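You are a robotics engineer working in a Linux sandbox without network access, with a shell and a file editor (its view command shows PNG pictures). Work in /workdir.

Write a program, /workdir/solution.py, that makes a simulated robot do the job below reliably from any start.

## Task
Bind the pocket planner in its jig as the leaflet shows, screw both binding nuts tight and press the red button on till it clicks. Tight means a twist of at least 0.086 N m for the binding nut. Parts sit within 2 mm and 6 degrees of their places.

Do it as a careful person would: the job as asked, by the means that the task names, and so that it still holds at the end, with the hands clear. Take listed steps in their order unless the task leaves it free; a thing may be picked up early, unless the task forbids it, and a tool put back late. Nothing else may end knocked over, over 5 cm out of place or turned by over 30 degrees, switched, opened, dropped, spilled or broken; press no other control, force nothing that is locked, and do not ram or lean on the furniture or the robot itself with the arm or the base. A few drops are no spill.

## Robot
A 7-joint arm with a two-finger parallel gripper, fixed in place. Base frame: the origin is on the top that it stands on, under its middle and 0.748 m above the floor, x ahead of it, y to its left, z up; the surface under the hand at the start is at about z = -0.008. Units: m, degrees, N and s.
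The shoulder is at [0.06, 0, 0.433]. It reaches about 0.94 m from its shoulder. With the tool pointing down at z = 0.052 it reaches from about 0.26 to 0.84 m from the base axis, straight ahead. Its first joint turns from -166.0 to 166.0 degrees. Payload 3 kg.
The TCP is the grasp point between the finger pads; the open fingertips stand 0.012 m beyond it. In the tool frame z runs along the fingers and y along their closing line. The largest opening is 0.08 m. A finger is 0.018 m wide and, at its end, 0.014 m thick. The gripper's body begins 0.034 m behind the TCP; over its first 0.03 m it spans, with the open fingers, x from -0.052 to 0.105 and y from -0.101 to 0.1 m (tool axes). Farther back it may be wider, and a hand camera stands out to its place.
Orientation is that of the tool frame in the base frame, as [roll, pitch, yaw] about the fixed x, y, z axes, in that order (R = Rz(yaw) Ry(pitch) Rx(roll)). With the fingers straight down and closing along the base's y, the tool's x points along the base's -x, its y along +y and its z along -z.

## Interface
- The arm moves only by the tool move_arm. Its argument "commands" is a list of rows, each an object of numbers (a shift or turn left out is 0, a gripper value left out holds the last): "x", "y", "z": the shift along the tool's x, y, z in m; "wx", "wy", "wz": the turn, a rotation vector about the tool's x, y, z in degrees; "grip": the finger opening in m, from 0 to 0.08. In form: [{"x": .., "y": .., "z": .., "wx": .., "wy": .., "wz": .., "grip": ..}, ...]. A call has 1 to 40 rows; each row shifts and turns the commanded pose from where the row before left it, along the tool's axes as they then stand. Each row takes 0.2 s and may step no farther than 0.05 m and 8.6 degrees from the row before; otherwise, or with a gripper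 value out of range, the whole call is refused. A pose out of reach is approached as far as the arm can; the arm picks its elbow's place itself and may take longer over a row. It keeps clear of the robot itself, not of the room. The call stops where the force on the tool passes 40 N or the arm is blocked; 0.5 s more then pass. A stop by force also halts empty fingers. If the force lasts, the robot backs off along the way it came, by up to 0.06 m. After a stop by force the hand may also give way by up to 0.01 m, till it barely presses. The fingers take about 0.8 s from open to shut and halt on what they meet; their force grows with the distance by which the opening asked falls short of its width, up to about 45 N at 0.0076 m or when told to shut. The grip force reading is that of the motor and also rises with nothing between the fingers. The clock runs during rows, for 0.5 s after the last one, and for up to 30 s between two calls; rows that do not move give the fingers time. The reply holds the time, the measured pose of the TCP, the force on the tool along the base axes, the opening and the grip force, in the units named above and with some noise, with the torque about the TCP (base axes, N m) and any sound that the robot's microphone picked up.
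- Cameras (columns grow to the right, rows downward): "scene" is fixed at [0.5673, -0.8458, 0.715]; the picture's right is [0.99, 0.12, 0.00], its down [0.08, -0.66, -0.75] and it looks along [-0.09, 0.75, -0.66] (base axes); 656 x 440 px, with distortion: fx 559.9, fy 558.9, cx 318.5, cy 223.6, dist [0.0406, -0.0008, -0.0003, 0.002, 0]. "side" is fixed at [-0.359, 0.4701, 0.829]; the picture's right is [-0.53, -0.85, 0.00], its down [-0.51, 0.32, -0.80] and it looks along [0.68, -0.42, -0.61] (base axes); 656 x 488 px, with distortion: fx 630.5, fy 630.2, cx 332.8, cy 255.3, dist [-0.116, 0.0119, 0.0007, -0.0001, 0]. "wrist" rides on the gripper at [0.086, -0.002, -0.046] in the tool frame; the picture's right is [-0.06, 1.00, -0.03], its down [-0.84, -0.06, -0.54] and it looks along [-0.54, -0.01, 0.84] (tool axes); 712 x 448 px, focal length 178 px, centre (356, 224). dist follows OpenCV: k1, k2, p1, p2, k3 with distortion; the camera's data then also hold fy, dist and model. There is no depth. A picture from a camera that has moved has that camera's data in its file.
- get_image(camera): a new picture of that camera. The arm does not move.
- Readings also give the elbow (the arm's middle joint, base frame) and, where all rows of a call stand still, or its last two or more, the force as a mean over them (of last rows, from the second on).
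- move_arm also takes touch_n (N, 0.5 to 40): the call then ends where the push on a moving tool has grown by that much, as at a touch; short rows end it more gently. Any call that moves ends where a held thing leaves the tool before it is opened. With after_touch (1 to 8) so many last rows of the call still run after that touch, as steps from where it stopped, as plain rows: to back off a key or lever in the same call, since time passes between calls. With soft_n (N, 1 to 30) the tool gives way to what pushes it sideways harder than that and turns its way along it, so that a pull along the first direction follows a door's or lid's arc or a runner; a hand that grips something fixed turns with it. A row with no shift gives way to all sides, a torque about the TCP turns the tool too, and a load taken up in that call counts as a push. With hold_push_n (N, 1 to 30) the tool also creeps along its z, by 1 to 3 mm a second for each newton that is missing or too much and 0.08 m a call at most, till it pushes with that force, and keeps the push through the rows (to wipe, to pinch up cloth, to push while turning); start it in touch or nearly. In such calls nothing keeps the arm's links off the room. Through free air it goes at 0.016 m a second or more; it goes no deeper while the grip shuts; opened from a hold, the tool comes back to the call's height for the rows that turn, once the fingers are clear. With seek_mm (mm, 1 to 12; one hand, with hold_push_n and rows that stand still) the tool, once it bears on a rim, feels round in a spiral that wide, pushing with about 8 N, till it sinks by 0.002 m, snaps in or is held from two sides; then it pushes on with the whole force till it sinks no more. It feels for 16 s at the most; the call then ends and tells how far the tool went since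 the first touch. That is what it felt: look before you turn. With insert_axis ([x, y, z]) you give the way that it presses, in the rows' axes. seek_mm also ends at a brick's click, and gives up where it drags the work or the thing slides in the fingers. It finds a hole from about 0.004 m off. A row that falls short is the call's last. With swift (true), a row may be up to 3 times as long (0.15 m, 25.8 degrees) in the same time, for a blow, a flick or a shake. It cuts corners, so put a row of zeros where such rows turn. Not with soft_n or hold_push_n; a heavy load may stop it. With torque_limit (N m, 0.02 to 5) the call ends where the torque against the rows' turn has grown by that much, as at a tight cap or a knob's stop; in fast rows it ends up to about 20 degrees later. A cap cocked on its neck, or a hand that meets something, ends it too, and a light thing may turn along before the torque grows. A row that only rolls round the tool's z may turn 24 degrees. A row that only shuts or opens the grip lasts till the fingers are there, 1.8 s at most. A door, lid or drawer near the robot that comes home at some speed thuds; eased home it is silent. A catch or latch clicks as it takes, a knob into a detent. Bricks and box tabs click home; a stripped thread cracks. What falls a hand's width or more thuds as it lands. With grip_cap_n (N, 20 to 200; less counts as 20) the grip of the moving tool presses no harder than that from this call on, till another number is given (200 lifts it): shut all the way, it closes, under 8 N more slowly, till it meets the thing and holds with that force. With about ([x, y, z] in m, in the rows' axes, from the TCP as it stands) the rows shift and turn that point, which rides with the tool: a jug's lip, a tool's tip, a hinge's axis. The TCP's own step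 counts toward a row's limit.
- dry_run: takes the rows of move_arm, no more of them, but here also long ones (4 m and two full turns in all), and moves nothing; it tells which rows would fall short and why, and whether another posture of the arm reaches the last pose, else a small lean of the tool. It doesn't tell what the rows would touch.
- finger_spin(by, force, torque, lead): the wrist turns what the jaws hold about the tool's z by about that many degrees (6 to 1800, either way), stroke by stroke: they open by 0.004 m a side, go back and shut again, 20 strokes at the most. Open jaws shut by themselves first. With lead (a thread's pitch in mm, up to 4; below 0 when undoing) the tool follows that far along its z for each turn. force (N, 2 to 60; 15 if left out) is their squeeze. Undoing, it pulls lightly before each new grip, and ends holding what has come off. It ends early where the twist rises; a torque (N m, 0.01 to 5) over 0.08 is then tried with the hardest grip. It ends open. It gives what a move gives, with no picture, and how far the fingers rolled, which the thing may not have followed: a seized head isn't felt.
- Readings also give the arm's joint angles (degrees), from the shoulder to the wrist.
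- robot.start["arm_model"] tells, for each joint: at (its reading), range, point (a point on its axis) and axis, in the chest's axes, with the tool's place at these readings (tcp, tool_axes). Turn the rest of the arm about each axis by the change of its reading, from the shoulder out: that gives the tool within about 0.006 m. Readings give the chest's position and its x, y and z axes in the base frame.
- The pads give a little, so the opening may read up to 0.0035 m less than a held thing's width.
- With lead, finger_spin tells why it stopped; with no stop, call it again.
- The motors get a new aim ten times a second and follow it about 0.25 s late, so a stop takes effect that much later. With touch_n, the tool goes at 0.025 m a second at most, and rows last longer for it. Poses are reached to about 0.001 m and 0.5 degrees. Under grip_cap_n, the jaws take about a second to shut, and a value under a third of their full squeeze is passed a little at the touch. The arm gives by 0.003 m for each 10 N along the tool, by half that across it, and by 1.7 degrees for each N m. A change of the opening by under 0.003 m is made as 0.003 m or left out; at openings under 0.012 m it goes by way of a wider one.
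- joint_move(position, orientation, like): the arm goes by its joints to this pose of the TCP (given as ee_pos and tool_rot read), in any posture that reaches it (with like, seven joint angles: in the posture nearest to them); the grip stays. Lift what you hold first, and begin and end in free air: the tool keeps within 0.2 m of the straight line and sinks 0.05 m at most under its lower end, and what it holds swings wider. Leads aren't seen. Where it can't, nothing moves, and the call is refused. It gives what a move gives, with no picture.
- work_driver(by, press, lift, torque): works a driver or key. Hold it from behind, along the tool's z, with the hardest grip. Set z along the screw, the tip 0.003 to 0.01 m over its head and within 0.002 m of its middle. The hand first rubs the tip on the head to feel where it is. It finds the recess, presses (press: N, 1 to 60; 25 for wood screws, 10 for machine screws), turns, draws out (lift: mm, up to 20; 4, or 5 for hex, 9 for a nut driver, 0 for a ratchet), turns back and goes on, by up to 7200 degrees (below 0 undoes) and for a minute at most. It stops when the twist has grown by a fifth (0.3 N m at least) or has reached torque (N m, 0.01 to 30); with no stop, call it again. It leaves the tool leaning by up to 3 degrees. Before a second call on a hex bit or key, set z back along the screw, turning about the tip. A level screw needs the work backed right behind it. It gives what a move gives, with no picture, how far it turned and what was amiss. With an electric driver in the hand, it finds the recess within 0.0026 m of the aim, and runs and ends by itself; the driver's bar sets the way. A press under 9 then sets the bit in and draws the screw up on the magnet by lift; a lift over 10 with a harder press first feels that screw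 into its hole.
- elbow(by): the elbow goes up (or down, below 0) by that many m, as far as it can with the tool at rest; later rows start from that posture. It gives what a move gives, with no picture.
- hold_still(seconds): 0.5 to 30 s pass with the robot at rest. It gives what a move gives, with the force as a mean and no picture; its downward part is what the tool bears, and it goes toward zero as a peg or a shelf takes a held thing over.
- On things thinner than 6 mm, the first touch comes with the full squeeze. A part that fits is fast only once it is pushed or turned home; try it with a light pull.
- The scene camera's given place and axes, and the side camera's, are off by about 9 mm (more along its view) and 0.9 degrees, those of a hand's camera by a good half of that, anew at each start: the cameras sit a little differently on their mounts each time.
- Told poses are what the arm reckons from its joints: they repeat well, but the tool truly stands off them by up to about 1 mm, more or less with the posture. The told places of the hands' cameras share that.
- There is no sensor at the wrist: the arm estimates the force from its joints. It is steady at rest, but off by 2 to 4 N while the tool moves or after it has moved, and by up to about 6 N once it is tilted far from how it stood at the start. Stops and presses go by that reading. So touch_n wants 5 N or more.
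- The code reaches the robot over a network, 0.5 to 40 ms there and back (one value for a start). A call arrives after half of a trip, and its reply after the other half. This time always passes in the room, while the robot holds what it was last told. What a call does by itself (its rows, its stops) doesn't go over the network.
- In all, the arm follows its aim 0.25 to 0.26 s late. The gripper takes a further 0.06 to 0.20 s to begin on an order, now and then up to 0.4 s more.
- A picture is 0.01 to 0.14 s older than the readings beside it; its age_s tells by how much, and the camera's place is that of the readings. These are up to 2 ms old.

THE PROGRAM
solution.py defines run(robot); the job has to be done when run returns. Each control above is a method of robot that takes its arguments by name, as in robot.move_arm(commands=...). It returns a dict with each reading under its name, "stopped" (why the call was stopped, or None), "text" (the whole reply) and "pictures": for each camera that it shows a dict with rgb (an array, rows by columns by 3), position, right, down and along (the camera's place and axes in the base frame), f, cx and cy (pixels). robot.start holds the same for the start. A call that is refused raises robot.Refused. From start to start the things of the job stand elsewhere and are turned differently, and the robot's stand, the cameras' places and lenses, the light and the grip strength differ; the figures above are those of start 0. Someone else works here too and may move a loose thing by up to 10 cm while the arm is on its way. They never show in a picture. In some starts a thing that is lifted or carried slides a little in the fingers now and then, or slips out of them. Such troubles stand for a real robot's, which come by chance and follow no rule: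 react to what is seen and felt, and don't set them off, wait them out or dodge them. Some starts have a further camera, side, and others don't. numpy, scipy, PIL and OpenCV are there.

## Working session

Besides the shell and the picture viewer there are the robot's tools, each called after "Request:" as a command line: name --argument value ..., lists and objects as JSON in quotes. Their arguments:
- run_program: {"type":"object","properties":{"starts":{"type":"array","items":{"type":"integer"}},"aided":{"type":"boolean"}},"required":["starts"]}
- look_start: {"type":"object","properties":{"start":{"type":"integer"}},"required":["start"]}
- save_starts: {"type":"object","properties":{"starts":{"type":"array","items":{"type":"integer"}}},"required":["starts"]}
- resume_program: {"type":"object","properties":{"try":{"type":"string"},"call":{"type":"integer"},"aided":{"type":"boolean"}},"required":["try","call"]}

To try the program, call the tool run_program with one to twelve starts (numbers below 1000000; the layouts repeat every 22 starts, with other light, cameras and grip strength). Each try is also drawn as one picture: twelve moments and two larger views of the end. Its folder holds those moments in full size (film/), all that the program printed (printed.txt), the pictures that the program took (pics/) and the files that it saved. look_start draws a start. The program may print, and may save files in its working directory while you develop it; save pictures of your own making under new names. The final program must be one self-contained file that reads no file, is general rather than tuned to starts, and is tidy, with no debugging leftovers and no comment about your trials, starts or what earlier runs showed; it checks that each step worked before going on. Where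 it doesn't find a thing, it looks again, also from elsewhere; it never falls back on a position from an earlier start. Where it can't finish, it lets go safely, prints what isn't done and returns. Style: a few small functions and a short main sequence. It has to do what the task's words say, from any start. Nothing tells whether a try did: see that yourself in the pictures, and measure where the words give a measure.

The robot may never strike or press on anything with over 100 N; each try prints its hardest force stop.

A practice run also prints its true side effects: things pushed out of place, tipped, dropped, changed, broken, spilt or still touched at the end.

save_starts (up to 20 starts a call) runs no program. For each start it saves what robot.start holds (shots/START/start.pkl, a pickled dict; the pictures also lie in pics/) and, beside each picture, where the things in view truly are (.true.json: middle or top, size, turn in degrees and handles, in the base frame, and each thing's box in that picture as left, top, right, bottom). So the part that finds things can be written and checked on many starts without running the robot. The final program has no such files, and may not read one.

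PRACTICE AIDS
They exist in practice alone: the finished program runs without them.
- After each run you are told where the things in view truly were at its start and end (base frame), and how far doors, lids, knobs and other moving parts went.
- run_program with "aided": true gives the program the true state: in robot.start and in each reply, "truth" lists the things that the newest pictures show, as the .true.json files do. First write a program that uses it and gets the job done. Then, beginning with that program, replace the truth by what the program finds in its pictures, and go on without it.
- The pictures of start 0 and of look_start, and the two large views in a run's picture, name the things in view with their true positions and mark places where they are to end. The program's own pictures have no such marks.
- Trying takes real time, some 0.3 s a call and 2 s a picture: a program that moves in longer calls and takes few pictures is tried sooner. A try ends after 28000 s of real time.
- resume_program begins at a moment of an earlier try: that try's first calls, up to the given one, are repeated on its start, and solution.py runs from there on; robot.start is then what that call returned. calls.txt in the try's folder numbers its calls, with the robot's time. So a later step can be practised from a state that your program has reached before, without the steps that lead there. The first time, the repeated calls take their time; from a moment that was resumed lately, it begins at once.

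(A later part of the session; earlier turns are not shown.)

View /workdir/tmp/a.png

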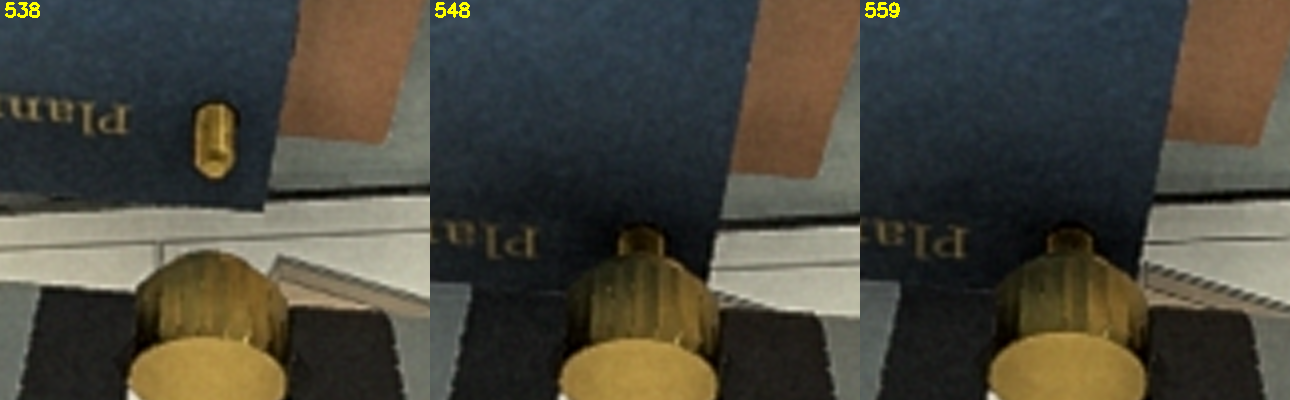

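```bash
cd /workdir && cat > tmp/k1.py <<'E'
import glob,re,numpy as np
S={'nut':[],'button':[]}
for f in sorted(glob.glob('runs/0[234]*/log.txt')):
    part=None;L=open(f).read().split('\n')
    for i,l in enumerate(L):
        if '== ' in l: part='nut' if 'nut' in l else 'button' if 'button' in l else None
        if part and ' held ' in l:
            g=re.findall(r'\[([^\]]*)\]',l)
            if len(g)<3: continue
            a,b=[np.array(x.split(),float) for x in g[1:3]];r=l.split(']')[-1].split('@')[0].split()
            m=[]
            for k in L[i+1:i+14]:
                if ' held ' in k or 'sits' in k or 'found' in k: break
                if ' mount ' in k: m.append(round(float(k.split()[2]),1))
            S[part].append((b[0]-a[0],b[1]-a[1],float(r[0]),m[0] if m else np.nan))
            if abs(b[0]-a[0])>1.3 or float(r[0])<.5 or (m and m[0]<1.2): print(f.split('/')[1][:3]+'_'+f.split('/')[1][9:],g[0],part,a.round(1),(b-a)[:2].round(1),*[x[:4] for x in r],m)
for p in S:
    A=np.array(S[p]);print(p,len(A));print(np.nanpercentile(A,(5,25,50,75,95),axis=0).round(2).T)
E
python3 tmp/k1.py
```

```text
030_0 34 nut [ 0.3 -0.  13.7] [-0.2  0.8] 0.71 0.82 [0.2, 4.1]
031_10 447 nut [ 0.1  0.  13.9] [1.2 0.3] 0.4 0.77 [4.3]
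031_10 495 nut [-0.2  0.  14.1] [-1.4  0.1] 0.25 0.77 [4.5]
031_19 542 nut [-0.3  0.  13.6] [-1.1 -0.3] 0.56 0.74 [0.1, 4.5]
031_3 441 nut [-0.3  0.  14.3] [ 2.2 -0.4] 0.37 0.69 [2.7]
031_8 1194 nut [-0.4 -0.  13.6] [-0.3 -1. ] 0.63 0.85 [0.9, 2.8]
031_8 1251 nut [-2.7  0.  16.5] [-0.3 -0.2] 0.68 0.91 [0.7, 3.6]
031_8 1851 button [-5.4  0.  10.7] [ 0.4 -0.8] 0.47 0.87 []
031_8 2113 button [ 0.8  0.  13.6] [4.4 1. ] 0.40 0.79 [-0.8, -0.8, -0.7]
031_8 2125 button [ 0.8  0.  13.6] [3.  0.1] 0.53 0.77 [-2.7, -1.5, -1.1]
031_8 2137 button [ 3.8  0.  13.6] [-2.1 -0.1] 0.38 0.68 [-1.5, -0.5, -0.1]
031_8 2146 button [ 3.8  0.  13.6] [ 0.  -0.6] 0.44 0.76 [-2.5, -0.8, 0.7]
034_5 434 nut [ 0.3  0.  13.7] [-0.7 -0.2] 0.57 0.72 [0.7, 3.9]
034_5 485 nut [ 0.6 -0.  13.8] [0.4 0.6] 0.45 0.82 [0.3, 4.2]
035_13 1572 nut [ 1.5 -0.  15.6] [ 1.7 -0.3] 0.55 0.81 [0.4, 3.6]
035_15 3787 nut [-0.3  0.  13.1] [-1.4 -1.2] 0.29 0.19 [3.7]
035_15 3825 nut [-0.2  0.  13.3] [1.2 1.6] 0.5 0.75 [0.6, 0.8, 0.8]
035_15 3836 nut [-0.2  0.  13.3] [-1.   0.1] 0.27 0.86 [0.5, 0.6, 0.6]
035_15 3845 nut [-0.2  0.  13.3] [-1.4 -0.4] 0.22 0.85 [0.7, 0.8, 0.6]
035_15 3855 nut [-0.2  0.  13.3] [-1.1  0.2] 0.3 0.85 [0.5, 0.5, 0.3]
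035_15 3866 nut [-0.2  0.  13.3] [-2.6 -0.5] 0.5 0.76 []
035_15 3900 nut [-0.2  0.  12.8] [-1.   1.6] 0.38 0.58 [-2.2, -2.2, -1.8]
035_15 3908 nut [-0.2  0.  12.8] [0.1 0.9] 0.39 0.75 [-1.7, -0.7, -0.6]
035_15 3919 nut [-0.2  0.  12.8] [0.4 0.4] 0.54 0.85 [-0.7, -0.6, -0.6]
035_15 3928 nut [-0.2  0.  12.8] [ 0.3 -0.1] 0.61 0.85 [-1.0, -1.0, -0.7]
035_15 3940 nut [-0.2  0.  12.8] [-0.5 -0.3] 0.45 0.76 []
035_15 3975 nut [-0.2 -0.  13.3] [4.2 3.4] 0.25 0.39 [-0.8, -0.8, -0.7]
035_15 3983 nut [-0.2 -0.  13.3] [0.7 1. ] 0.3 0.75 [-1.4, -1.0, -1.1]
035_15 3995 nut [-0.2 -0.  13.3] [-0.2 -0.5] 0.30 0.86 [-0.7, -0.9, -0.7]
035_15 4007 nut [-0.2 -0.  13.3] [0.4 0.2] 0.38 0.83 [-0.9, -0.8, -1.2]
035_20 790 nut [-3.3  0.  16.4] [-0.2 -0.1] 0.7 0.86 [0.9, 3.7]
035_20 878 nut [-2.  -0.  14.9] [ 1.7 -0.3] 0.65 0.54 [0.7, 0.7, 0.8]
035_20 889 nut [-0.4 -0.  14.9] [ 0.7 -0.1] 0.45 0.72 [1.0, 1.4]
035_20 929 nut [ 0.2 -0.  13.8] [-1.7 -0.4] 0.54 0.79 [1.0, 4.5]
035_20 1018 button [-4.8  0.   8.4] [ 0.9 -2.1] 0.32 0.77 []
035_4 4385 nut [ 0.7 -0.  17.8] [ 1.4 -0.2] 0.8 0.78 []
035_4 4520 nut [ 0.9 -0.  17.6] [ 1.4 -0.2] 0.73 0.80 []
035_4 4569 nut [ 1. -0. 17.] [ 2.3 -0.2] 0.85 0.73 []
036_67 477 nut [ 0.  -0.  14.4] [-0.2 -0.3] 0.45 0.86 [4.5]
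036_70 498 nut [-4.2  0.  13.7] [1.7 0.1] 0.6 0.85 [4.0]
036_70 549 nut [ 0.1 -0.  14.2] [ 0.5 -0.2] 0.33 0.70 [-0.0, 4.7]
036_72 448 nut [ 0.5  0.  13.8] [0.8 0. ] 0.51 0.62 [0.5, 3.1]
036_72 502 nut [ 0.2  0.  14.8] [-1.3  0. ] 0.54 0.74 [3.6]
036_74 471 nut [ 0.4 -0.  14.2] [-1.   0.6] 0.66 0.69 [0.4, 2.9]
036_77 910 nut [-0.1 -0.  14.6] [1.9 4.2] 0.32 0.42 [1.2, 3.7]
036_77 967 nut [-3.5  0.  14.5] [0.  1.5] 0.40 0.79 [3.5]
036_80 458 nut [ 0.2 -0.  14.3] [ 2.2 -0.4] 0.55 0.88 [-0.2, 3.7]
036_80 512 nut [-3.9  0.  14.5] [-0.7 -0.2] 0.45 0.69 [4.3]
036_81 482 nut [ 0.   0.  13.9] [-1.6 -0.1] 0.52 0.81 [0.5, 0.7, 4.5]
036_87 504 nut [ 0.6 -0.  14.4] [0.2 0.2] 0.52 0.73 [0.1, 3.6]
037_89 1563 nut [ 3.1 -0.  16.3] [2.5 0. ] 0.80 0.70 [0.0, 0.3, 0.5]
037_89 1574 nut [ 5.6 -0.  16.3] [ 0.7 -0.1] 0.71 0.77 [0.7, 0.8, 1.6]
037_89 1634 nut [-0.4  0.  13.8] [-0.7 -0.4] 0.64 0.75 [0.5, 5.0]
037_93 853 nut [ 0.1  0.  13.6] [1.4 1. ] 0.60 0.83 [3.6]
037_93 958 nut [ 4.  -0.  18.6] [-1.3 -0.2] 0.77 0.89 [-0.3, 3.6]
037_97 1518 nut [-2.5  0.  16. ] [0.6 0.1] 0.85 0.91 [0.0, 2.7]
037_97 1606 button [3.3 0.  5.4] [0.8 1.6] 0.36 0.78 []
038_110 461 nut [ 0.  -0.  14.2] [-1.4  0.6] 0.75 0.85 [3.6]
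038_110 515 nut [-4.8  0.  13.4] [-0.2  0.4] 0.35 0.70 [3.7]
038_111 526 nut [ 0.2 -0.  14.3] [-0.7  0.8] 0.64 0.83 [0.2, 4.5]
038_111 582 nut [-0.8  0.  13.8] [-0.2 -0.8] 0.5 0.85 [0.5, 4.1]
038_112 699 nut [-5.8 -0.  14.7] [-0.8 -0. ] 0.4 0.85 [2.4]
038_113 572 nut [-4.   0.  13.9] [-1.6  0.5] 0.65 0.87 [2.8]
038_113 632 nut [-0.4  0.  14.4] [ 0.2 -0.4] 0.4 0.75 [1.0, 2.8]
038_114 704 nut [-0.2 -0.  14.3] [ 0.2 -0.2] 0.34 0.88 [0.7, 4.2]
038_115 532 nut [ 0.9  0.  13.7] [-1. -0.] 0.45 0.82 [3.7]
038_115 586 nut [ 0.1  0.  14.4] [1.9 0.4] 0.55 0.77 [-1.4, -1.5, 2.3]
038_115 643 button [ 0.  0. 14.] [-1.   0.3] 0.70 0.74 [0.1, 1.7]
038_116 762 nut [ 0.6 -0.  14.5] [-1.   0.7] 0.3 0.78 [0.9, 3.1]
038_118 488 nut [-1.8  0.  15.5] [ 1.3 -0.5] 0.55 0.83 [3.5]
038_118 543 nut [-0.1  0.  14.5] [-1.6 -0.2] 0.40 0.82 [3.3]
038_119 614 button [-0.4 -0.  13.8] [ 0.  -0.7] 0.34 0.78 [1.0, 1.9]
038_120 502 nut [-0.   0.  14.4] [-1.   1.6] 0.44 0.77 [4.1]
038_120 643 button [ 0.3 -0.  14.3] [ 1.5 -0.3] 0.56 0.59 [0.4, 0.4, 0.4]
038_120 653 button [ 0.3 -0.  14.3] [ 1.7 -0.4] 0.44 0.69 [-1.8, 0.4, 0.6]
038_120 663 button [ 0.3 -0.  14.3] [ 1.6 -0.6] 0.75 0.70 [-1.7, -0.6, 1.2]
038_120 673 button [ 1.9 -0.  14.3] [-0.  -0.4] 0.78 0.69 [-1.2, 1.5]
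038_121 461 nut [-0.1  0.  14.4] [ 0.7 -0.5] 0.35 0.77 [1.4]
038_121 517 nut [-3.8  0.  13.7] [-1.5 -0. ] 0.45 0.68 [1.3]
039_122 1421 button [-7.8 -0.   9.3] [ 0.5 -3.7] 0.44 0.63 []
039_122 1448 button [-5.8  0.  10. ] [0.5 0.4] 0.37 0.78 []
039_122 1534 button [ 0.2 -0.  14. ] [-0.7 -0.5] 0.64 0.67 [-0.0, 2.1]
039_123 1041 nut [-3.3 -0.  13.7] [ 4.2 -0.4] 0.7 0.74 [-0.3, -0.0, 0.0]
039_123 1050 nut [ 0.9 -0.  13.7] [-0.5 -0.5] 0.45 0.79 [-0.2, 0.1, -0.1]
039_123 1061 nut [ 0.9 -0.  13.7] [-0.1  0.4] 0.5 0.78 [0.0, -0.0, 0.1]
039_123 1070 nut [ 0.9 -0.  13.7] [ 0.3 -0.3] 0.55 0.80 [0.0, 0.1, -0.2]
039_123 1116 nut [-4.4 -0.  14.2] [ 3.5 -0.1] 0.47 0.71 [-0.1, 0.2, 0.1]
039_123 1128 nut [-4.4 -0.  14.2] [2.6 0.3] 0.5 0.83 [0.0, 0.3, 0.0]
039_123 1136 nut [-4.4 -0.  14.2] [2.8 0.2] 0.4 0.81 [0.1, 0.2, 0.3]
039_123 1148 nut [-4.4 -0.  14.2] [2.2 0. ] 0.45 0.81 [0.4, 0.3, 0.5]
039_123 1160 nut [-4.4 -0.  14.2] [2.3 0.5] 0.55 0.79 []
039_123 1198 nut [-4.3 -0.  14.5] [4.1 0.2] 0.7 0.70 [-0.1, 0.3, 0.4]
039_123 1210 nut [-0.2 -0.  14.5] [-0.1 -0. ] 0.55 0.79 [0.3, 0.5, 0.8]
039_123 1219 nut [-0.2 -0.  14.5] [-2.6  0.2] 0.55 0.82 [-0.7, -0.5, -0.4]
039_123 1229 nut [-2.8 -0.  14.5] [2.  0.4] 0.45 0.78 [-0.9, -0.7, -0.7]
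039_123 1237 nut [-2.8 -0.  14.5] [ 2.3 -0.7] 0.55 0.81 []
039_123 1275 nut [ 4.1 -0.  14.3] [2.6 0.1] 0.5 0.79 [-0.2, -0.2, -0.1]
039_123 1284 nut [ 4.1 -0.  14.3] [ 2.8 -0. ] 0.5 0.80 [0.0, 0.0, 0.1]
039_123 1292 nut [ 4.1 -0.  14.3] [3.6 2.4] 0.62 0.70 [0.1, 0.4, 0.5]
039_123 1300 nut [ 7.7 -0.  14.3] [-2.   0.1] 0.55 0.78 [0.0, 0.1, 0.1]
039_123 1349 nut [ 4.6 -0.  14.4] [4.4 0.3] 0.44 0.80 [-0.4, 0.0, -0.1]
039_123 1358 nut [ 4.6 -0.  14.4] [5.7 2.4] 0.76 0.68 [-0.2, 1.1, 1.0]
039_123 1368 nut [10.3 -0.  14.4] [-4.3 -0.5] 0.60 0.70 [0.3, 0.2, 0.2]
039_123 1380 nut [ 6.  -0.  14.4] [-0.   1.8] 0.57 0.67 [-0.3, -0.2, -0.5]
039_124 2677 nut [ 0.4  0.  13.7] [-1.6  0.1] 0.60 0.83 [1.2]
039_124 2822 nut [-1.4  0.  15.4] [-0.7 -0.6] 0.52 0.76 [0.2, 4.3]
039_124 2928 button [ 3.4 -0.  20.6] [-3.6  2.1] 0.30 0.26 [11.0]
039_125 1122 nut [ 0.1  0.  14.3] [0.7 0.2] 0.2 0.80 [3.8]
039_125 1329 button [-0.2 -0.  14.1] [-0.9 -0. ] 0.68 0.70 [0.0, 2.0]
039_127 954 nut [-0.6  0.  13.7] [0.3 0.5] 0.31 0.80 [0.2, 4.1]
039_134 836 nut [ 0.1 -0.  13.9] [-1.9 -0.3] 0.57 0.75 [2.9]
039_134 965 nut [-4.2 -0.  14. ] [1.  2.6] 0.34 0.52 [2.6]
039_138 1797 button [-0.4 -0.   6.9] [0.8 3.2] 0.41 0.71 []
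039_138 1825 button [-6.   0.  10.6] [ 0.2 -2. ] 0.40 0.62 []
039_138 1859 button [-0.8 -0.   6.8] [ 1.  -2.4] 0.39 0.68 []
039_138 1890 button [-6.4  0.  10.7] [ 0.3 -2.5] 0.40 0.72 []
039_138 1923 button [-0.7 -0.   7.1] [ 0.9 -1.6] 0.41 0.79 []
042_144 871 nut [-0.2  0.  13.9] [ 2.8 -0. ] 0.69 0.85 [-1.1, 1.7]
042_144 934 nut [-0.  0. 14.] [-1.3 -0. ] 0.44 0.81 [1.2]
042_146 803 button [ 0.2 -0.  13.3] [3.2 0.7] 0.65 0.82 [-1.8, -0.7, -0.3]
042_146 811 button [ 3.3 -0.  13.3] [-3.1 -0.2] 0.52 0.84 [-2.0, -0.5, 0.4]
042_146 821 button [ 0.2 -0.  13.3] [ 1.8 -0.7] 0.48 0.75 [-1.4, 0.5, 0.8]
042_146 831 button [ 0.2 -0.  13.3] [ 1.6 -1. ] 0.56 0.87 [0.8, 0.7, 0.9]
042_146 842 button [ 1.8 -0.  13.3] [ 0.5 -0.5] 0.45 0.83 []
042_147 603 nut [-6.8  0.  14.7] [-0.9  0.2] 0.65 0.89 [-0.7, 3.4]
042_148 615 nut [ 5.6  0.  16.9] [-2.6 -1. ] 0.5 0.77 [0.8, 1.5]
042_148 683 nut [ 0.3 -0.  13.9] [-1.6  0.6] 0.56 0.84 [4.0]
042_149 497 nut [ 0.1 -0.  14.4] [1.7 0.3] 0.55 0.81 [0.2, 4.7]
042_149 560 nut [-0.2 -0.  13.8] [ 0.  -0.3] 0.48 0.80 [0.0, 4.1]
042_150 448 nut [ 0.1 -0.  14.1] [-1.8 -0.3] 0.7 0.84 [-0.1, 4.3]
042_150 567 button [-0.3 -0.  13.2] [-1.5 -0.1] 0.73 0.78 [-0.3, 1.8]
042_152 696 nut [-0.7  0.   6.6] [0.2 0.4] 0.46 0.82 []
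042_152 753 nut [-0.4 -0.  14.7] [-0.5 -1.1] 0.34 0.84 [4.8]
042_153 470 nut [-0.4  0.  13.7] [-0.8  0.4] 0.4 0.85 [3.9]
042_153 526 nut [-0.1 -0.  14.4] [-0.5  1. ] 0.4 0.70 [1.1, 4.0]
042_153 586 button [-4.2  0.  14.2] [1.1 0.5] 0.64 0.81 [0.5, 0.6, 0.2]
042_153 597 button [-4.2  0.  14.2] [2.1 0.3] 0.59 0.72 [-1.2, 0.8, 1.1]
042_153 607 button [-2.2  0.  14.2] [0.5 0.2] 0.67 0.85 [-1.1, 1.4]
042_156 514 nut [-0.3  0.  13.7] [ 1. -0.] 0.37 0.87 [2.5]
042_156 633 button [-0.  -0.  14.1] [2.7 0.8] 0.72 0.76 [-2.5, -0.4, 0.9]
042_156 643 button [ 2.7 -0.  14.1] [0.6 0.3] 0.78 0.78 [-1.3, 1.1, 1.7]
042_160 694 nut [ 0.4 -0.  14.4] [ 0.4 -1.1] 0.38 0.68 [3.4]
042_160 888 button [ 0.4  0.  13.9] [-1.5  0.3] 0.71 0.56 [2.4]
043_161 442 nut [-4.6  0.  13.9] [ 1.9 -1. ] 0.64 0.83 [-0.1, 2.8]
043_161 501 nut [-6.4  0.  13.9] [2.1 0. ] 0.62 0.83 [3.3]
043_162 729 nut [-5.6  0.  14.5] [-1.5 -0.2] 0.55 0.68 [3.5]
043_164 463 nut [-3.8  0.  13.9] [-1.4  0.1] 0.78 0.83 [4.0]
043_164 583 button [ 0.6  0.  13.8] [-0.2  0.1] 0.82 0.72 [0.1, 2.2]
043_165 462 nut [-0.6 -0.  14.5] [-1.2  0.5] 0.45 0.65 [3.4]
043_165 521 nut [-4.2 -0.  14.1] [-0.5 -0.5] 0.52 0.66 [0.8, 3.5]
043_167 545 nut [-0.2  0.  14.4] [1.8 0. ] 0.31 0.73 [3.5]
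043_167 605 nut [-0.5 -0.  14.5] [ 3.2 -1.4] 0.3 0.70 [-1.2, 1.0, 1.4]
043_176 528 nut [-3.7  0.  14.1] [-1.5  0.1] 0.55 0.71 [0.6, 4.6]
043_176 585 button [ 0.1 -0.  14.3] [-1.5  0.1] 0.73 0.73 [2.8]
043_177 475 nut [ 0.2  0.  14.7] [-1.6 -0.1] 0.61 0.86 [0.7, 4.2]
043_181 563 button [-0.4  0.  14.2] [-0.1  0.1] 0.84 0.78 [0.4, 2.1]
047_182 476 nut [-0.8 -0.  14.4] [1.1 0.3] 0.35 0.62 [3.3]
047_183 539 nut [ 0.3 -0.  14.1] [-1.1 -3.6] 0.3 0.25 [-0.1, 0.2, 0.1]
047_183 549 nut [ 0.3 -0.  14.1] [5.4 0.2] 0.65 0.78 [-4.7, -4.3, -4.3]
047_183 560 nut [ 5.7 -0.  14.1] [ 0.4 -0. ] 0.78 0.84 [-4.8, -4.9, -5.0]
047_183 572 nut [ 5.7 -0.  14.1] [ 0.8 -0.3] 0.75 0.80 [-4.4, -4.3, -4.2]
047_183 622 nut [ 0.1  0.  14.3] [ 1.7 -0.2] 0.34 0.56 [0.7, 1.1, 1.5]
047_183 663 nut [-4.8  0.  10.5] [-0.  -4.4] 0.2 0.35 []
047_183 700 nut [-4.3 -0.  14.4] [1.7 0.7] 0.63 0.83 [9.1]
047_184 563 nut [-1.6  0.  14.9] [ 0.2 -0. ] 0.55 0.84 [-0.3, 2.3]
047_184 621 button [-0.1  0.  14.1] [-0.8 -0.4] 0.78 0.81 [-0.4, 2.0]
047_185 534 nut [-3.9 -0.  14.1] [1.4 0.2] 0.58 0.90 [2.9]
047_186 542 nut [-3.9  0.  13.8] [-1.4  0.1] 0.47 0.61 [1.0, 4.0]
047_187 532 nut [ 0.1  0.  14.3] [-1.   0.9] 0.45 0.70 [1.1, 3.7]
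047_187 596 button [-5.2 -0.  10.8] [-0.3 -1.2] 0.16 0.32 []
047_187 658 button [ 0.3  0.1 14.7] [3.5 0.7] 0.62 0.84 [-2.3, -2.3, -2.2]
047_187 668 button [ 3.8  0.1 14.7] [-1.   0.3] 0.48 0.69 [-2.1, -2.1, -1.5]
047_187 677 button [ 3.8  0.1 14.7] [-1.8 -0.1] 0.59 0.60 [-0.7, -0.6, -0.5]
047_187 689 button [ 2.1  0.1 14.7] [ 0.9 -0.1] 0.51 0.71 [-2.4, -1.0, -0.7]
047_187 697 button [ 2.1  0.1 14.7] [1.6 0.4] 0.48 0.79 []
047_187 741 button [-0.6 -0.  13.9] [-1.3  0.4] 0.74 0.82 [-0.3, 2.2]
047_188 709 nut [ 0.2 -0.  14.2] [-1.8 -0.5] 0.68 0.76 [1.4]
047_188 767 nut [-0.3 -0.  14.4] [-1.3 -0.7] 0.55 0.74 [0.4, 4.1]
047_189 524 nut [ 0. -0. 14.] [-1.1 -0.4] 0.5 0.91 [0.8, 3.7]
047_189 583 nut [ 0.3 -0.  13.7] [-1.7 -0.2] 0.5 0.82 [4.0]
047_189 688 button [ 0.2  0.  13.9] [-1.5  0.1] 0.72 0.65 [2.3]
047_190 739 nut [ 0.5  0.  14.5] [-0.9  0.2] 0.69 0.81 [0.7, 4.5]
047_191 607 nut [ 2.3  0.  15.9] [-1.4  0.4] 0.5 0.83 [3.7]
047_191 661 nut [ 0.2 -0.  14.1] [-1.8 -0.3] 0.40 0.75 [-0.1, 3.9]
047_192 466 nut [-0.4  0.  14.4] [-0.6  1.1] 0.47 0.85 [1.2, 3.9]
047_192 527 nut [-0.   0.  14.6] [-0.1  1.8] 0.41 0.72 [0.4, 4.0]
047_193 496 nut [-0.6 -0.  14.2] [ 1.2 -0.4] 0.45 0.89 [4.0]
nut 223
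[[-1.64 -0.91 -0.12  0.78  2.76]
 [-0.9  -0.32 -0.02  0.34  1.47]
 [ 0.3   0.46  0.55  0.65  0.76]
 [-0.9   0.28  2.5   3.7   4.5 ]]
button 126
[[-1.48 -0.44  0.04  0.54  1.81]
 [-1.12 -0.3  -0.02  0.2   0.7 ]
 [ 0.39  0.54  0.7   0.78  0.85]
 [-2.23  0.    1.8   2.2   2.5 ]]
```

```bash
cd /workdir && cat > tmp/k2.py <<'E'
import glob,re,numpy as np,cv2
S={'nut':[],'button':[]}
for f in sorted(glob.glob('runs/0[34]*/log.txt')):
    if f[5:8]<'036': continue
    part=None;L=open(f).read().split('\n');fl=np.nan;first=False
    for i,l in enumerate(L):
        if '== ' in l: part='nut' if 'nut' in l else 'button' if 'button' in l else None
        if ' floor ' in l: fl=float(l.split()[3])
        if ' goal ' in l: first=True
        if part and ' held ' in l and first:
            first=False
            g=re.findall(r'\[([^\]]*)\]',l)
            if len(g)<3: continue
            a,b=[np.array(x.split(),float) for x in g[1:3]];r=l.split(']')[-1].split('@')[0].split()
            m=[];nx=''
            for k in L[i+1:i+24]:
                if ' held ' in k or 'sits' in k or 'found' in k: nx=k;break
                if ' mount ' in k: m.append(round(float(k.split()[2]),1))
            if m: S[part].append((b[0]-a[0],m[0],m[-1],fl,float(r[0])))
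            if m and part=='nut' and 1.15<m[-1]<2.1: print(f[5:18],g[0],(b-a)[0].round(1),m,re.sub(' +',' ',nx)[:70])
im=np.full((500,1500,3),255,np.uint8)
for j,p in enumerate(S):
    A=np.array(S[p])
    for v in range(-6,7):
        cv2.line(im,(500*j+250+40*v,0),(500*j+250+40*v,500),(220,)*3 if v else (0,0,0));cv2.line(im,(0,300-40*v),(1500,300-40*v),(220,)*3 if v else (0,0,0));cv2.line(im,(1250+40*v,0),(1250+40*v,500),(220,)*3 if v else (0,0,0))
for j,p in enumerate(S):
    for d,m0,m1,fl,w in S[p]:
        cv2.circle(im,(int(500*j+250+40*d),int(300-40*m1)),3,(255,0,0),-1);cv2.circle(im,(int(500*j+250+40*d),int(300-40*m0)),2,(0,0,255),-1)
        if fl==fl: cv2.circle(im,(int(1250+40*d),int(300-80*fl)),3,(0,0,255) if j else (0,150,150),-1)
cv2.imwrite('tmp/a.png',im)
E
python3 tmp/k2.py
```

```text
038_start116/ 705 -0.4 [1.6] [713] sits [-0.21 0.94 4.51] 0.8333 0.8923
038_start121/ 461 0.7 [1.4] [469] sits [-0.61 0.89 5.03] 0.7586 0.8653
038_start121/ 517 -1.5 [1.3] [524] sits [-1.35 -0.01 2.4 ] 1 0.9268
039_start124/ 2677 -1.6 [1.2] [2686] sits [-0.36 -1.63 5.36] 0.8333 0.796
042_start144/ 871 2.8 [-1.1, 1.7] [881] sits [2.02 0.54 1.85] 0.4583 0.2154
042_start144/ 934 -1.3 [1.2] [941] sits [-0.74 0.05 2.46] 1 0.9147
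042_start148/ 615 -2.6 [0.8, 1.5] [626] sits [-1.47 0.74 2.49] 0.7419 0.8738
043_start167/ 605 3.2 [-1.2, 1.0, 1.4] [620] sits [-1.21 0.65 2.44] 1 0.9225
043_start177/ 534 -0.9 [1.4] [544] sits [-0.81 -0.25 2.43] 1 0.9233
047_start183/ 622 1.7 [0.7, 1.1, 1.5] [635] sits [5.06 0.76 3.46] 0.2903 0.3925
047_start188/ 709 -1.8 [1.4] [717] sits [-0.31 0.76 3.52] 0.871 0.874
```

View /workdir/tmp/a.png

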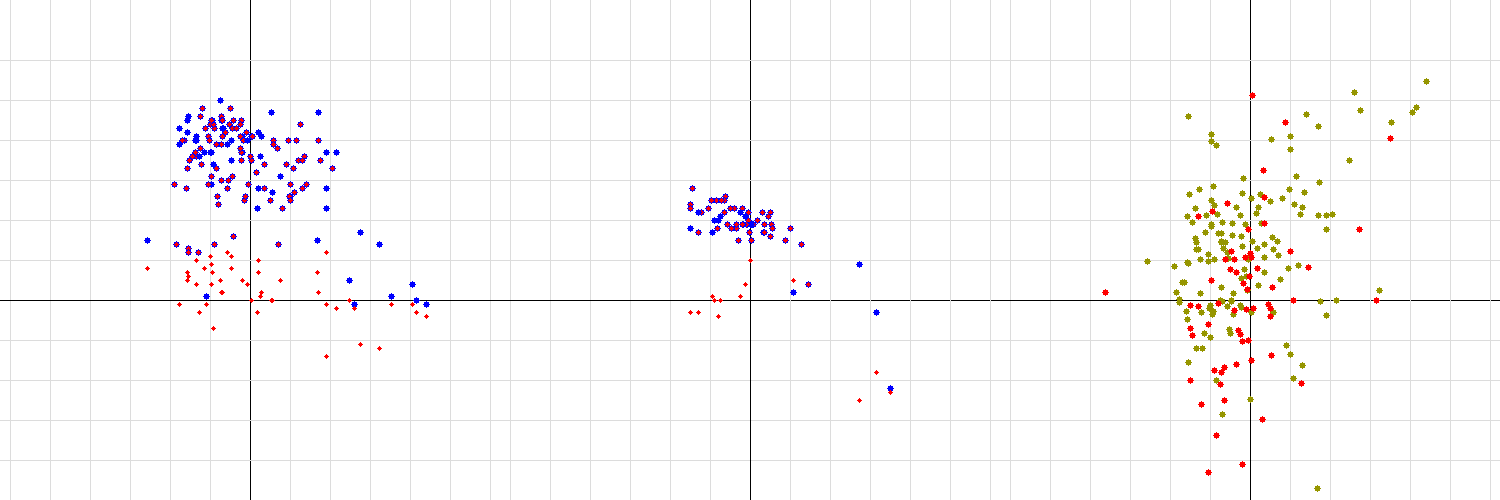

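```bash
cd /workdir && cat src/50_place.py
```

```text
# ---------------------------------------------------------------- the workplace

OVERVIEW_HEIGHT, SWING_HEIGHT = 0.42, 0.18


def backed(hand, rise):
    """The hand drawn up, and outward too if it is by the robot's stand."""
    return raised(within(hand, min(distance(hand) + 0.8 * rise, 0.35), 1), rise)


def aloft(pose):
    """The nearest place at which the hand can turn freely."""
    return raised(within(pose, 0.38, 1), max(SWING_HEIGHT - pose[2, 3], 0))


def patient(method):
    """Make a method begin once more, from higher up, if it meets with trouble."""
    def tried_twice(self, *arguments):
        with suppress(Trouble):
            return method(self, *arguments)
        say('TROUBLE', 'again', method.__name__)
        self.arm.try_move(raised(self.arm.aim, 0.05))
        return method(self, *arguments)

    return tried_twice


class Workplace:
    """Where the jig, the leaflet and the loose sheets are, and safe ways between them."""

    def __init__(self, arm):
        self.arm, self.jig, self.leaflet, self.ground = arm, None, None, None
        self.tints, self.loose, self.trays, self.homes = {}, [], [], []
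        self.seat, self.stack, self.fitted = np.eye(4), 0, []

    @property
    def mm(self):
        return self.arm.calibration.mm

    @property
    def desk(self):
        return self.jig[2, 3] - 28 * self.mm

    def stack_pose(self, height, spot=(0, 0)):
        return self.jig @ self.seat @ shift(*np.r_[spot, height] * self.mm)

    def height_of(self, pose):
        return (pose[2, 3] - self.jig[2, 3]) / self.mm

    def from_above(self, target, back, swing=0.0):
        """A picture from high up, `back` metres nearer to the robot than the target."""
        angle, radius = azimuth(target) + swing, max(distance(target), 0.47) - back
        self.visit(hand_at(polar(angle, radius, OVERVIEW_HEIGHT), angle + 180, 10))
        return self.arm.look()

    def overview(self, swing=0.0):
        return [self.from_above(self.jig, back, swing) for back in (0, 0.12, 0.2)]

    def find_work(self):
        """The middle of the sheets that the cameras show at the start."""
        views = [View(picture, Calibration()) for picture in self.arm.robot.start["pictures"].values()]
        sheets = [found for found, _ in see_sheets(views, shift(0.35, 0, 0.01), 0.7) if found.body > 0.85]
        say('work', len(sheets))
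        return shift(*np.median([place(found.pose) for found in sheets], 0)) if sheets else self.arm.pose

    def find_jig(self, work):
        for back, swing in (0.1, 0), (0.2, 0), (0.1, 12), (0.1, -12):
            view = self.from_above(work, back, swing)
            guesses = search(view, JIG, level_at(work, 0.02), 0.4, 8)
            found = max((fit([view], JIG, guess, rise=0.03, reach=3) for guess in guesses), key=quality, default=None)
            if found and found.body > 0.8 and found.detail > 0.5:
                return found.pose
        raise Trouble("the jig is not to be seen")

    def see_jig(self, view, rise=0.0):
        """Bring the jig's pose up to date from a view; false if the view doesn't show it. A move needs better proof."""
        def fitted(guess):
            stack = [slab(29, 59, 0, self.stack)] if self.stack else []
            return fit([view.without([(stack, guess)])], JIG, guess, rise=rise, reach=8)

        def merit(found):
            return found.whole - 0.17 * (apart(found.pose, self.jig) > 0.004)

        found = fitted(self.jig)
        if merit(found) < 0.8:
            found = max([found, *map(fitted, search(view, JIG, self.jig, 0.13, 6))], key=merit)
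        say('    jig', err(found.pose, self.jig)[[0, 1, 2, 5]], found.body, found.detail, merit(found))
        if merit(found) < 0.58:
            return False
        self.jig = facing(found.pose, self.jig if self.leaflet is None else self.leaflet)
        return True

    def touch(self, spot, yaw, doubt=0.03, rub=False):
        """Press lightly on a spot with the shut fingers, rubbing it if asked; gives its height."""
        arm, below = self.arm, hand_at(spot + [0, 0, FINGERTIP - doubt], yaw)
        arm.grip(0)
        arm.descend(raised(below, 2 * doubt + 0.03), raised(below, 2 * doubt))
        if rub and not arm.feel(below):
            arm.stir(raised(below, arm.pose[2, 3] - below[2, 3] - 0.001), 0.006)
            arm.try_move(raised(arm.aim, 0.004))
        height = arm.sound(below) or below[2, 3]
        arm.move(raised(arm.aim, 0.06))
        return height - FINGERTIP

    def calibrate(self):
        """Measure the camera's mount and the parts' scale on the jig; gives the views if they agree."""
        arm, yaw = self.arm, azimuth(self.jig) + 180
        self.visit(hand_at(place(self.jig) + [0, 0, 0.22], yaw, 20))
        views = [arm.look()]
        if not self.see_jig(views[0], rise=0.03):
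            return None
        eye = place(views[0].pose)
        scale = (eye[2] - self.touch(place(self.jig), yaw, 0.06)) / (eye[2] - self.jig[2, 3])
        arm.grip(0.08)
        self.jig[:3, 3] = eye + (place(self.jig) - eye) * scale
        arm.calibration.mm *= scale
        for height, spin in (0.13, 0), (0.06, 0), (0.1, -60), (0.1, 40), (0.1, 130):
            arm.move(hand_at(place(self.jig) + [0, 0, height], yaw + spin))
            views.append(arm.look())
            for reach in 16, 5:
                self.jig = levelled(fit(views, JIG, self.jig, rise=0, tilt=0.1, grow=0.05, reach=reach, calibrate=True).pose)
        checks = [fit([view], JIG, self.jig, rise=0, reach=3) for view in views]
        say('cal', self.mm * 1e3, place(self.jig) * 1e3, place(arm.calibration.mount) * 1e3, rotvec(arm.calibration.mount), np.array([(c.body, apart(c.pose, self.jig) * 1e3) for c in checks]).T.ravel())
        return views if all(check.body > 0.65 and apart(check.pose, self.jig) < 0.0015 for check in checks) else None

    @patient
    def survey(self):
        """Find the jig and the leaflet; gives the order of the dividers that the leaflet shows."""
        work = self.find_work()
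        for _ in range(4):
            self.arm.calibration = Calibration()
            self.jig = work = self.find_jig(work)
            if close_views := self.calibrate():
                break
        else:
            raise Trouble("the jig could not be measured")
        views = []
        for swing in 0, 10, -10, 5:
            views += self.overview(swing)
            points = np.vstack([stereo_points(*pair) for pair in zip(views[-3:], views[-2:])])
            points = points[(points[:, 2] > self.desk + 0.05) & (norm(points - place(self.jig), axis=1) < 0.5)]
            self.leaflet = leaning_plane(points, self.desk) if len(points) else None
            say('leaflet', len(points), self.leaflet is not None and (heading(self.leaflet), 90 - slant(self.leaflet), apply(inv(levelled(self.leaflet)), place(self.jig))))
            order = self.leaflet is not None and read_dividers(views, self.leaflet)
            if order and self.take_stock(views):
                self.jig = facing(self.jig, self.leaflet)
                self.find_trays(close_views + views)
                return order
        raise Trouble("the leaflet and the sheets could not be made out")

    def sheets_in(self, views):
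        seen = see_sheets(views, level_at(self.jig, self.desk + 0.016), 0.5)
        return [(found, tint) for found, tint in seen if (inv(self.leaflet) @ found.pose)[2, 3] > 0]

    def take_stock(self, views):
        """Tell the twelve sheets apart and learn how their colours look here; false if some are missing."""
        seen = self.sheets_in(views)
        colours = ["cover"] * 2 + ["page"] * 5 + DIVIDERS
        if len(seen) < len(colours):
            return False
        costs = np.array([[norm(tint - TINTS[colour]) ** 2 - quality(found) - found.body for found, tint in seen]
                          for colour in colours])
        chosen = [(colour, *seen[index]) for colour, index in zip(colours, linear_sum_assignment(costs)[1])]
        say('stock', len(seen), [(c, int(f.body * 100), int(f.detail * 100), round(float(norm(t - TINTS[c])), 2)) for c, f, t in chosen], [(int(f.body * 100), int(f.detail * 100)) for f, t in seen if not any(f is c[1] for c in chosen)])
        if any(found.detail < 0.55 - 0.06 * len(views) for _, found, _ in chosen[2:]):
            return False
        self.loose = sorted(((colour, found.pose) for colour, found, _ in chosen),
                            key=lambda entry: apart(entry[1], self.jig) + (distance(entry[1]) < 0.3))
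        self.tints = {colour: np.mean([tint for c, _, tint in chosen if c == colour], 0) for colour in TINTS}
        return True

    def on_riser(self, pose):
        return slant(pose) < 6 and abs(pose[2, 3] - self.desk - 0.019) < 0.008

    def in_stack(self, pose):
        return self.stack and apart(pose, self.jig) < 0.004 and slant(pose) < 4 and self.height_of(pose) < self.stack

    def things(self):
        """Models and poses of the jig, the planner and the loose parts."""
        planner = [slab(27.75, 53.7, 0, self.stack, (0, -4)), *posts(0)] if self.stack else []
        planner += [rod(spot, 8.3, self.stack, self.stack + 11) for spot in self.fitted]
        sheets = [([slab(27.75, 49.7, 0, 7)], pose) for colour, pose in self.loose if colour in TINTS and self.on_riser(pose)]
        fittings = [([rod((0, 0), 8.5, -6, 6)], shift(*middle(pose))) for colour, pose in self.loose if colour not in TINTS]
        return [(JIG + planner, self.jig)] + sheets + fittings

    def free_risers(self):
        """The tops of the three handiest risers that no sheet lies on."""
        tops = [levelled(pose @ shift(*np.r_[riser, 16] * self.mm)) for _, pose in self.trays[:2] for riser in RISERS]
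        tops = [top for top in tops if all(apart(top, pose) > 0.05 for _, pose in self.things())]
        return sorted(tops, key=lambda top: abs(distance(top) - 0.5))[:3]

    def find_trays(self, views):
        """Lay a tray under the sheets on either side of the jig, and seek the small tray."""
        plane = level_at(self.jig, self.desk) @ turn(z=heading(self.leaflet))
        spots = apply(inv(plane), [place(pose) for _, pose in self.loose])
        sizes = [scaled(size) for size in np.arange(0.85, 1.2, 0.03)]
        big = [[plane @ match(np.array(RISERS) * self.mm, half) @ size for size in sizes[4:8]]
               for half in np.split(spots[spots[:, 0].argsort()], 2)]
        small = [facing(guess, plane) for size in sizes for guess in search(views[-2], SMALL_TRAY, plane @ size, 0.25, 3)]
        for model, guesses in zip((TRAY, TRAY, SMALL_TRAY), (*big, small)):
            views = [view.without(self.things() + self.trays) for view in views]
            found = max((fit(views, model, guess, rise=0, grow=0.02, reach=4) for guess in guesses), key=quality)
            say('    tray', err(found.pose, guesses[0])[[0, 1, 5]], found.pose[2, 2], found.body, found.detail)
            self.trays.append((model, found.pose))

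    def move_tray(self, index, change):
        """Note that a tray has moved, and what lies on it."""
        model, before = self.trays[index]
        self.trays[index] = model, change @ before
        self.loose = [(colour, change @ pose if model is TRAY and apart(pose, before) < 0.14 else pose)
                      for colour, pose in self.loose]

    def tray_holds(self, index):
        """Poses and openings with which the tool has room to pinch a tray by a free riser or by its wall."""
        (model, pose), sheets = self.trays[index], [inv(pose) for colour, pose in self.loose if colour in TINTS]
        if model is TRAY:
            opening, yaw, spots = 0.044, 90, [(x, y + along, 10) for along in (0, 24, -24) for x, y in RISERS]
        else:
            opening, yaw, spots = 0.015, 0, [(x, 22, 20) for x in (0, 30, -30, 58, -58)]
        hands = [hand_at(spot + [0, 0, FINGERTIP], heading(pose) + yaw) for spot in apply(pose, np.multiply(spots, self.mm))]
        for hand in sorted(both_ways(hands), key=strain):
            beside = all((abs(apply(sheet @ hand, fingers(opening)[:, :6])[..., :2]) > (0.03, 0.052)).any(2).all() for sheet in sheets)
            if beside and self.has_room(hand, opening):
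                yield hand, opening

    def note_homes(self):
        self.homes = self.homes or [levelled(pose) for _, pose in self.trays]

    def slide_tray(self, index, way):
        """Slide a tray to a place given in millimetres from its home; false if it is there or can't be held."""
        self.note_homes()
        arm, pose, goal = self.arm, levelled(self.trays[index][1]), self.homes[index] @ shift(*np.multiply(way, self.mm))
        for hand, opening in self.tray_holds(index) if apart(pose, goal) > 0.015 else ():
            end = goal @ inv(pose) @ hand
            if handy(end) and self.clear(end) and arm.reaches(*self.approach(hand), end):
                self.visit(backed(hand, 0.05))
                arm.grip(opening)
                arm.descend(raised(hand, 0.015), hand)
                arm.grip(0, 45)
                start = levelled(arm.pose)
                arm.try_move(end, step=0.003, twist=1, rest=2, touch_n=15)
                self.move_tray(index, level_at(arm.pose, start[2, 3]) @ turn(z=heading(arm.pose)) @ inv(start))
                say('  drag tray', index, way, err(goal, pose)[[0, 1, 5]], arm.reply["opening"], arm.reply["ft_force"], err(hand, pose)[:2])
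                arm.grip(opening)
                arm.move(raised(arm.aim, 0.015), backed(arm.aim, 0.05))
                self.map_ground()
                return True
        return False

    def tidy(self):
        """Slide the trays back to where they stood."""
        for index, _ in product(range(len(self.homes)), range(2)):
            with suppress(Trouble):
                self.slide_tray(index, (0, 0))
        self.homes = []

    def see_ground(self, views):
        """Bring the trays and sheets near the hand up to date, and map the ground."""
        bare = [view.without(self.things()) for view in views]
        for index, (model, pose) in enumerate(self.trays):
            if apart(pose, self.arm.pose) < 0.27:
                guesses = [pose] + [facing(guess, pose) for guess in search(bare[0], model, pose, 0.11, 3)]
                found = max((fit(bare, model, guess, rise=0, reach=10) for guess in guesses), key=quality)
                say('    tray', index, err(found.pose, pose)[[0, 1, 5]], found.whole, fit(bare, model, pose, rise=0, reach=1.5).whole)
                if found.whole > max(fit(bare, model, pose, rise=0, reach=1.5).whole + 0.04, 0.5):
                    self.move_tray(index, found.pose @ inv(pose))
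        for index, (colour, pose) in enumerate(self.loose):
            if colour in TINTS and apart(pose, self.arm.pose) < 0.18:
                found = fit(views, DIVIDER if colour in DIVIDERS else PAGE, pose, tilt=3, reach=10)
                self.loose[index] = colour, found.pose if found.body > 0.7 and self.on_riser(found.pose) else pose
        self.map_ground()

    def map_ground(self):
        foot = [slab(220, 20, 0, 25, (0, 20))], levelled(self.leaflet)
        self.ground = Ground(self.desk, [foot, *self.trays, *self.things()], self.mm)

    def colours_of(self, tint):
        """The colours that a tint may stand for; an overexposed one tells less."""
        gaps = {colour: norm((0.65 * known + 0.35 * np.array(TINTS[colour]) - tint) * [1, 0.6, 1])
                for colour, known in self.tints.items()}
        return [colour for colour in gaps if gaps[colour] < min(gaps.values()) + (0.45 if tint[2] > -0.015 else 0.15)]

    def clear(self, hand):
        """Whether the hand's body keeps off the leaflet."""
        corners = apply(inv(self.leaflet) @ hand, BODY)
        return not ((corners[:, 2] < 0.008) & (abs(corners[:, 0]) < 0.27)).any()

    def route(self, start, goal):
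        """The way to carry a part: up, across at the least safe height, and down. The hand makes wide turns upright."""
        ends = [raised(pose, 0.012 * (pose[2, 3] < self.desk + 0.08)) for pose in (start, goal)]
        turns = start[:3, 0] @ goal[:3, 0] < 0.6
        for height in self.desk + np.array([0.095, 0.13, 0.17, 0.22]) + 0.08 * turns * norm(goal[:2, 2]):
            way = [backed(pose, max(height - pose[2, 3], 0)) for pose in ends]
            way[1:1] = [within(hand_at(place(pose), heading(pose)) if turns else pose, 0.37, 0.72) for pose in way]
            if all(self.clear(pose) for pose in self.arm.path(way) if pose[2, 3] > height - 0.001):
                break
        return [ends[0], *way, ends[1], goal]

    def carry(self, goal):
        if not self.arm.twisted:
            self.arm.descend(*self.route(self.arm.aim, goal), legs=2)
        if self.arm.twisted:
            self.visit(goal)

    def approach(self, goal):
        return [aloft(self.arm.aim), aloft(goal), backed(goal, max(0.1 - goal[2, 3], 0)), goal]

    def has_room(self, hand, opening, rim=0.0):
        """Whether the hand keeps off everything, but for what its fingertips may just touch."""
        return handy(hand) and self.clear(hand) and self.ground.gaps(hand, underside(opening, rim)).min() > -0.0045

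    def can_reach(self, hand):
        return self.arm.reaches(*self.approach(hand))

    def can_carry(self, hand, goal):
        return self.arm.reaches(*self.approach(hand), *self.route(hand, goal))

    def visit(self, goal):
        """Take the empty hand to the goal, over everything on the desk."""
        start, (up, over, *down) = self.arm.aim, self.approach(goal)
        nearby = start[2, 3] > 0.075 and apart(start, goal) < 0.1 and norm(rotvec(inv(start) @ goal)) < 30
        if not nearby or self.arm.twisted:
            self.arm.try_move(backed(start, max(0.1 - start[2, 3], 0)), up, rest=1)
            self.arm.swing(over)
        self.arm.descend(*down)

    def strokes(self, face, drag):
        """The first and last poses of the tool with which its fingertips have room for a drag on a face."""
        spot, opening = apply(face, np.r_[drag.press, 0] * self.mm), SWIVEL_OPENING * bool(drag.spin)
        pull = shift(*levelled(face)[:2, :2] @ (drag.pull + DRAG_LAG * unit(drag.pull)) * self.mm)
        stances = product((0, -10, 15, -20, 30), (0, 180) if drag.spin else range(-90, 270, 30))
        hands = [hand_at(spot, heading(face) + yaw, lean) @ shift(0.009 * np.sign(lean), 0, -FINGERTIP) for lean, yaw in stances]
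        for hand in sorted(hands, key=strain):
            if self.has_room(hand, opening) and self.has_room(raised(pull @ spun(hand, drag.spin), 0.012), opening):
                yield hand, pull @ spun(hand, drag.spin)

    def drag(self, face, drag):
        """Press the fingertips on a sheet's face and draw it along."""
        arm = self.arm
        for hand, end in self.strokes(face, drag):
            if arm.reaches(*self.approach(raised(hand, -0.006)), raised(end, -0.006)):
                say('    stroke', 180 - slant(hand), heading(hand) - heading(face))
                self.visit(backed(hand, 0.05))
                arm.grip(SWIVEL_OPENING * bool(drag.spin))
                if arm.try_move(raised(hand, 0.008 + slant(face) / 2500), step=0.005, rest=2, touch_n=9):
                    arm.feel(raised(hand, -0.04), 5 + slant(face) / 8)
                    arm.try_move(end @ inv(hand) @ arm.aim, step=0.0015, twist=2, rest=2, hold_push_n=5)
                arm.aim = arm.pose
                arm.try_move(raised(arm.aim, 0.02), backed(arm.aim, 0.05), rest=2)
                arm.aim = arm.pose
                return

    def topple(self, pose):
        """Push over a sheet that stands on a long edge, so that it falls on its back."""
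        level = level_at(pose, pose[2, 3] + 0.012) @ turn(z=bearing(pose[:3, 2]))
        for hand, end in islice(self.strokes(level, Drag((30, 0), (-58, 0))), 1):
            say('  drag topple', slant(pose))
            self.visit(backed(hand, 0.06))
            self.arm.grip(0)
            self.arm.descend(raised(hand, 0.03), hand, end, backed(end, 0.05), legs=3)

    def view_of(self, target, yaw=None, height=0.1):
        """A picture from close above the target, with the camera toward `yaw` or else toward the robot."""
        lean = np.interp(distance(target), (0.25, 0.35, 0.7, 0.8), (25, 12, 12, -10)) if yaw is None else 12
        hand = hand_at(place(target), azimuth(target) + 180 if yaw is None else yaw) @ shift(-0.045)
        hand = raised(within(hand, 0.32 if yaw is None else 0.38, 0.72), height) @ turn(y=lean)
        while not self.clear(hand):
            hand = shift(*0.01 * self.leaflet[:3, 2]) @ hand
        self.visit(hand)
        return self.arm.look()

    def two_views(self, spot):
        """Pictures from either side of a spot."""
        across = shift(*place(within(spot, 0.22, 0.8))) @ turn(z=azimuth(spot))
        height = self.desk + (0.15 if apart(spot, self.jig) < 0.1 else 0.1) - spot[2, 3]
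        return [self.view_of(across @ shift(y=y), height=height) for y in (-0.04, 0.04)]
```

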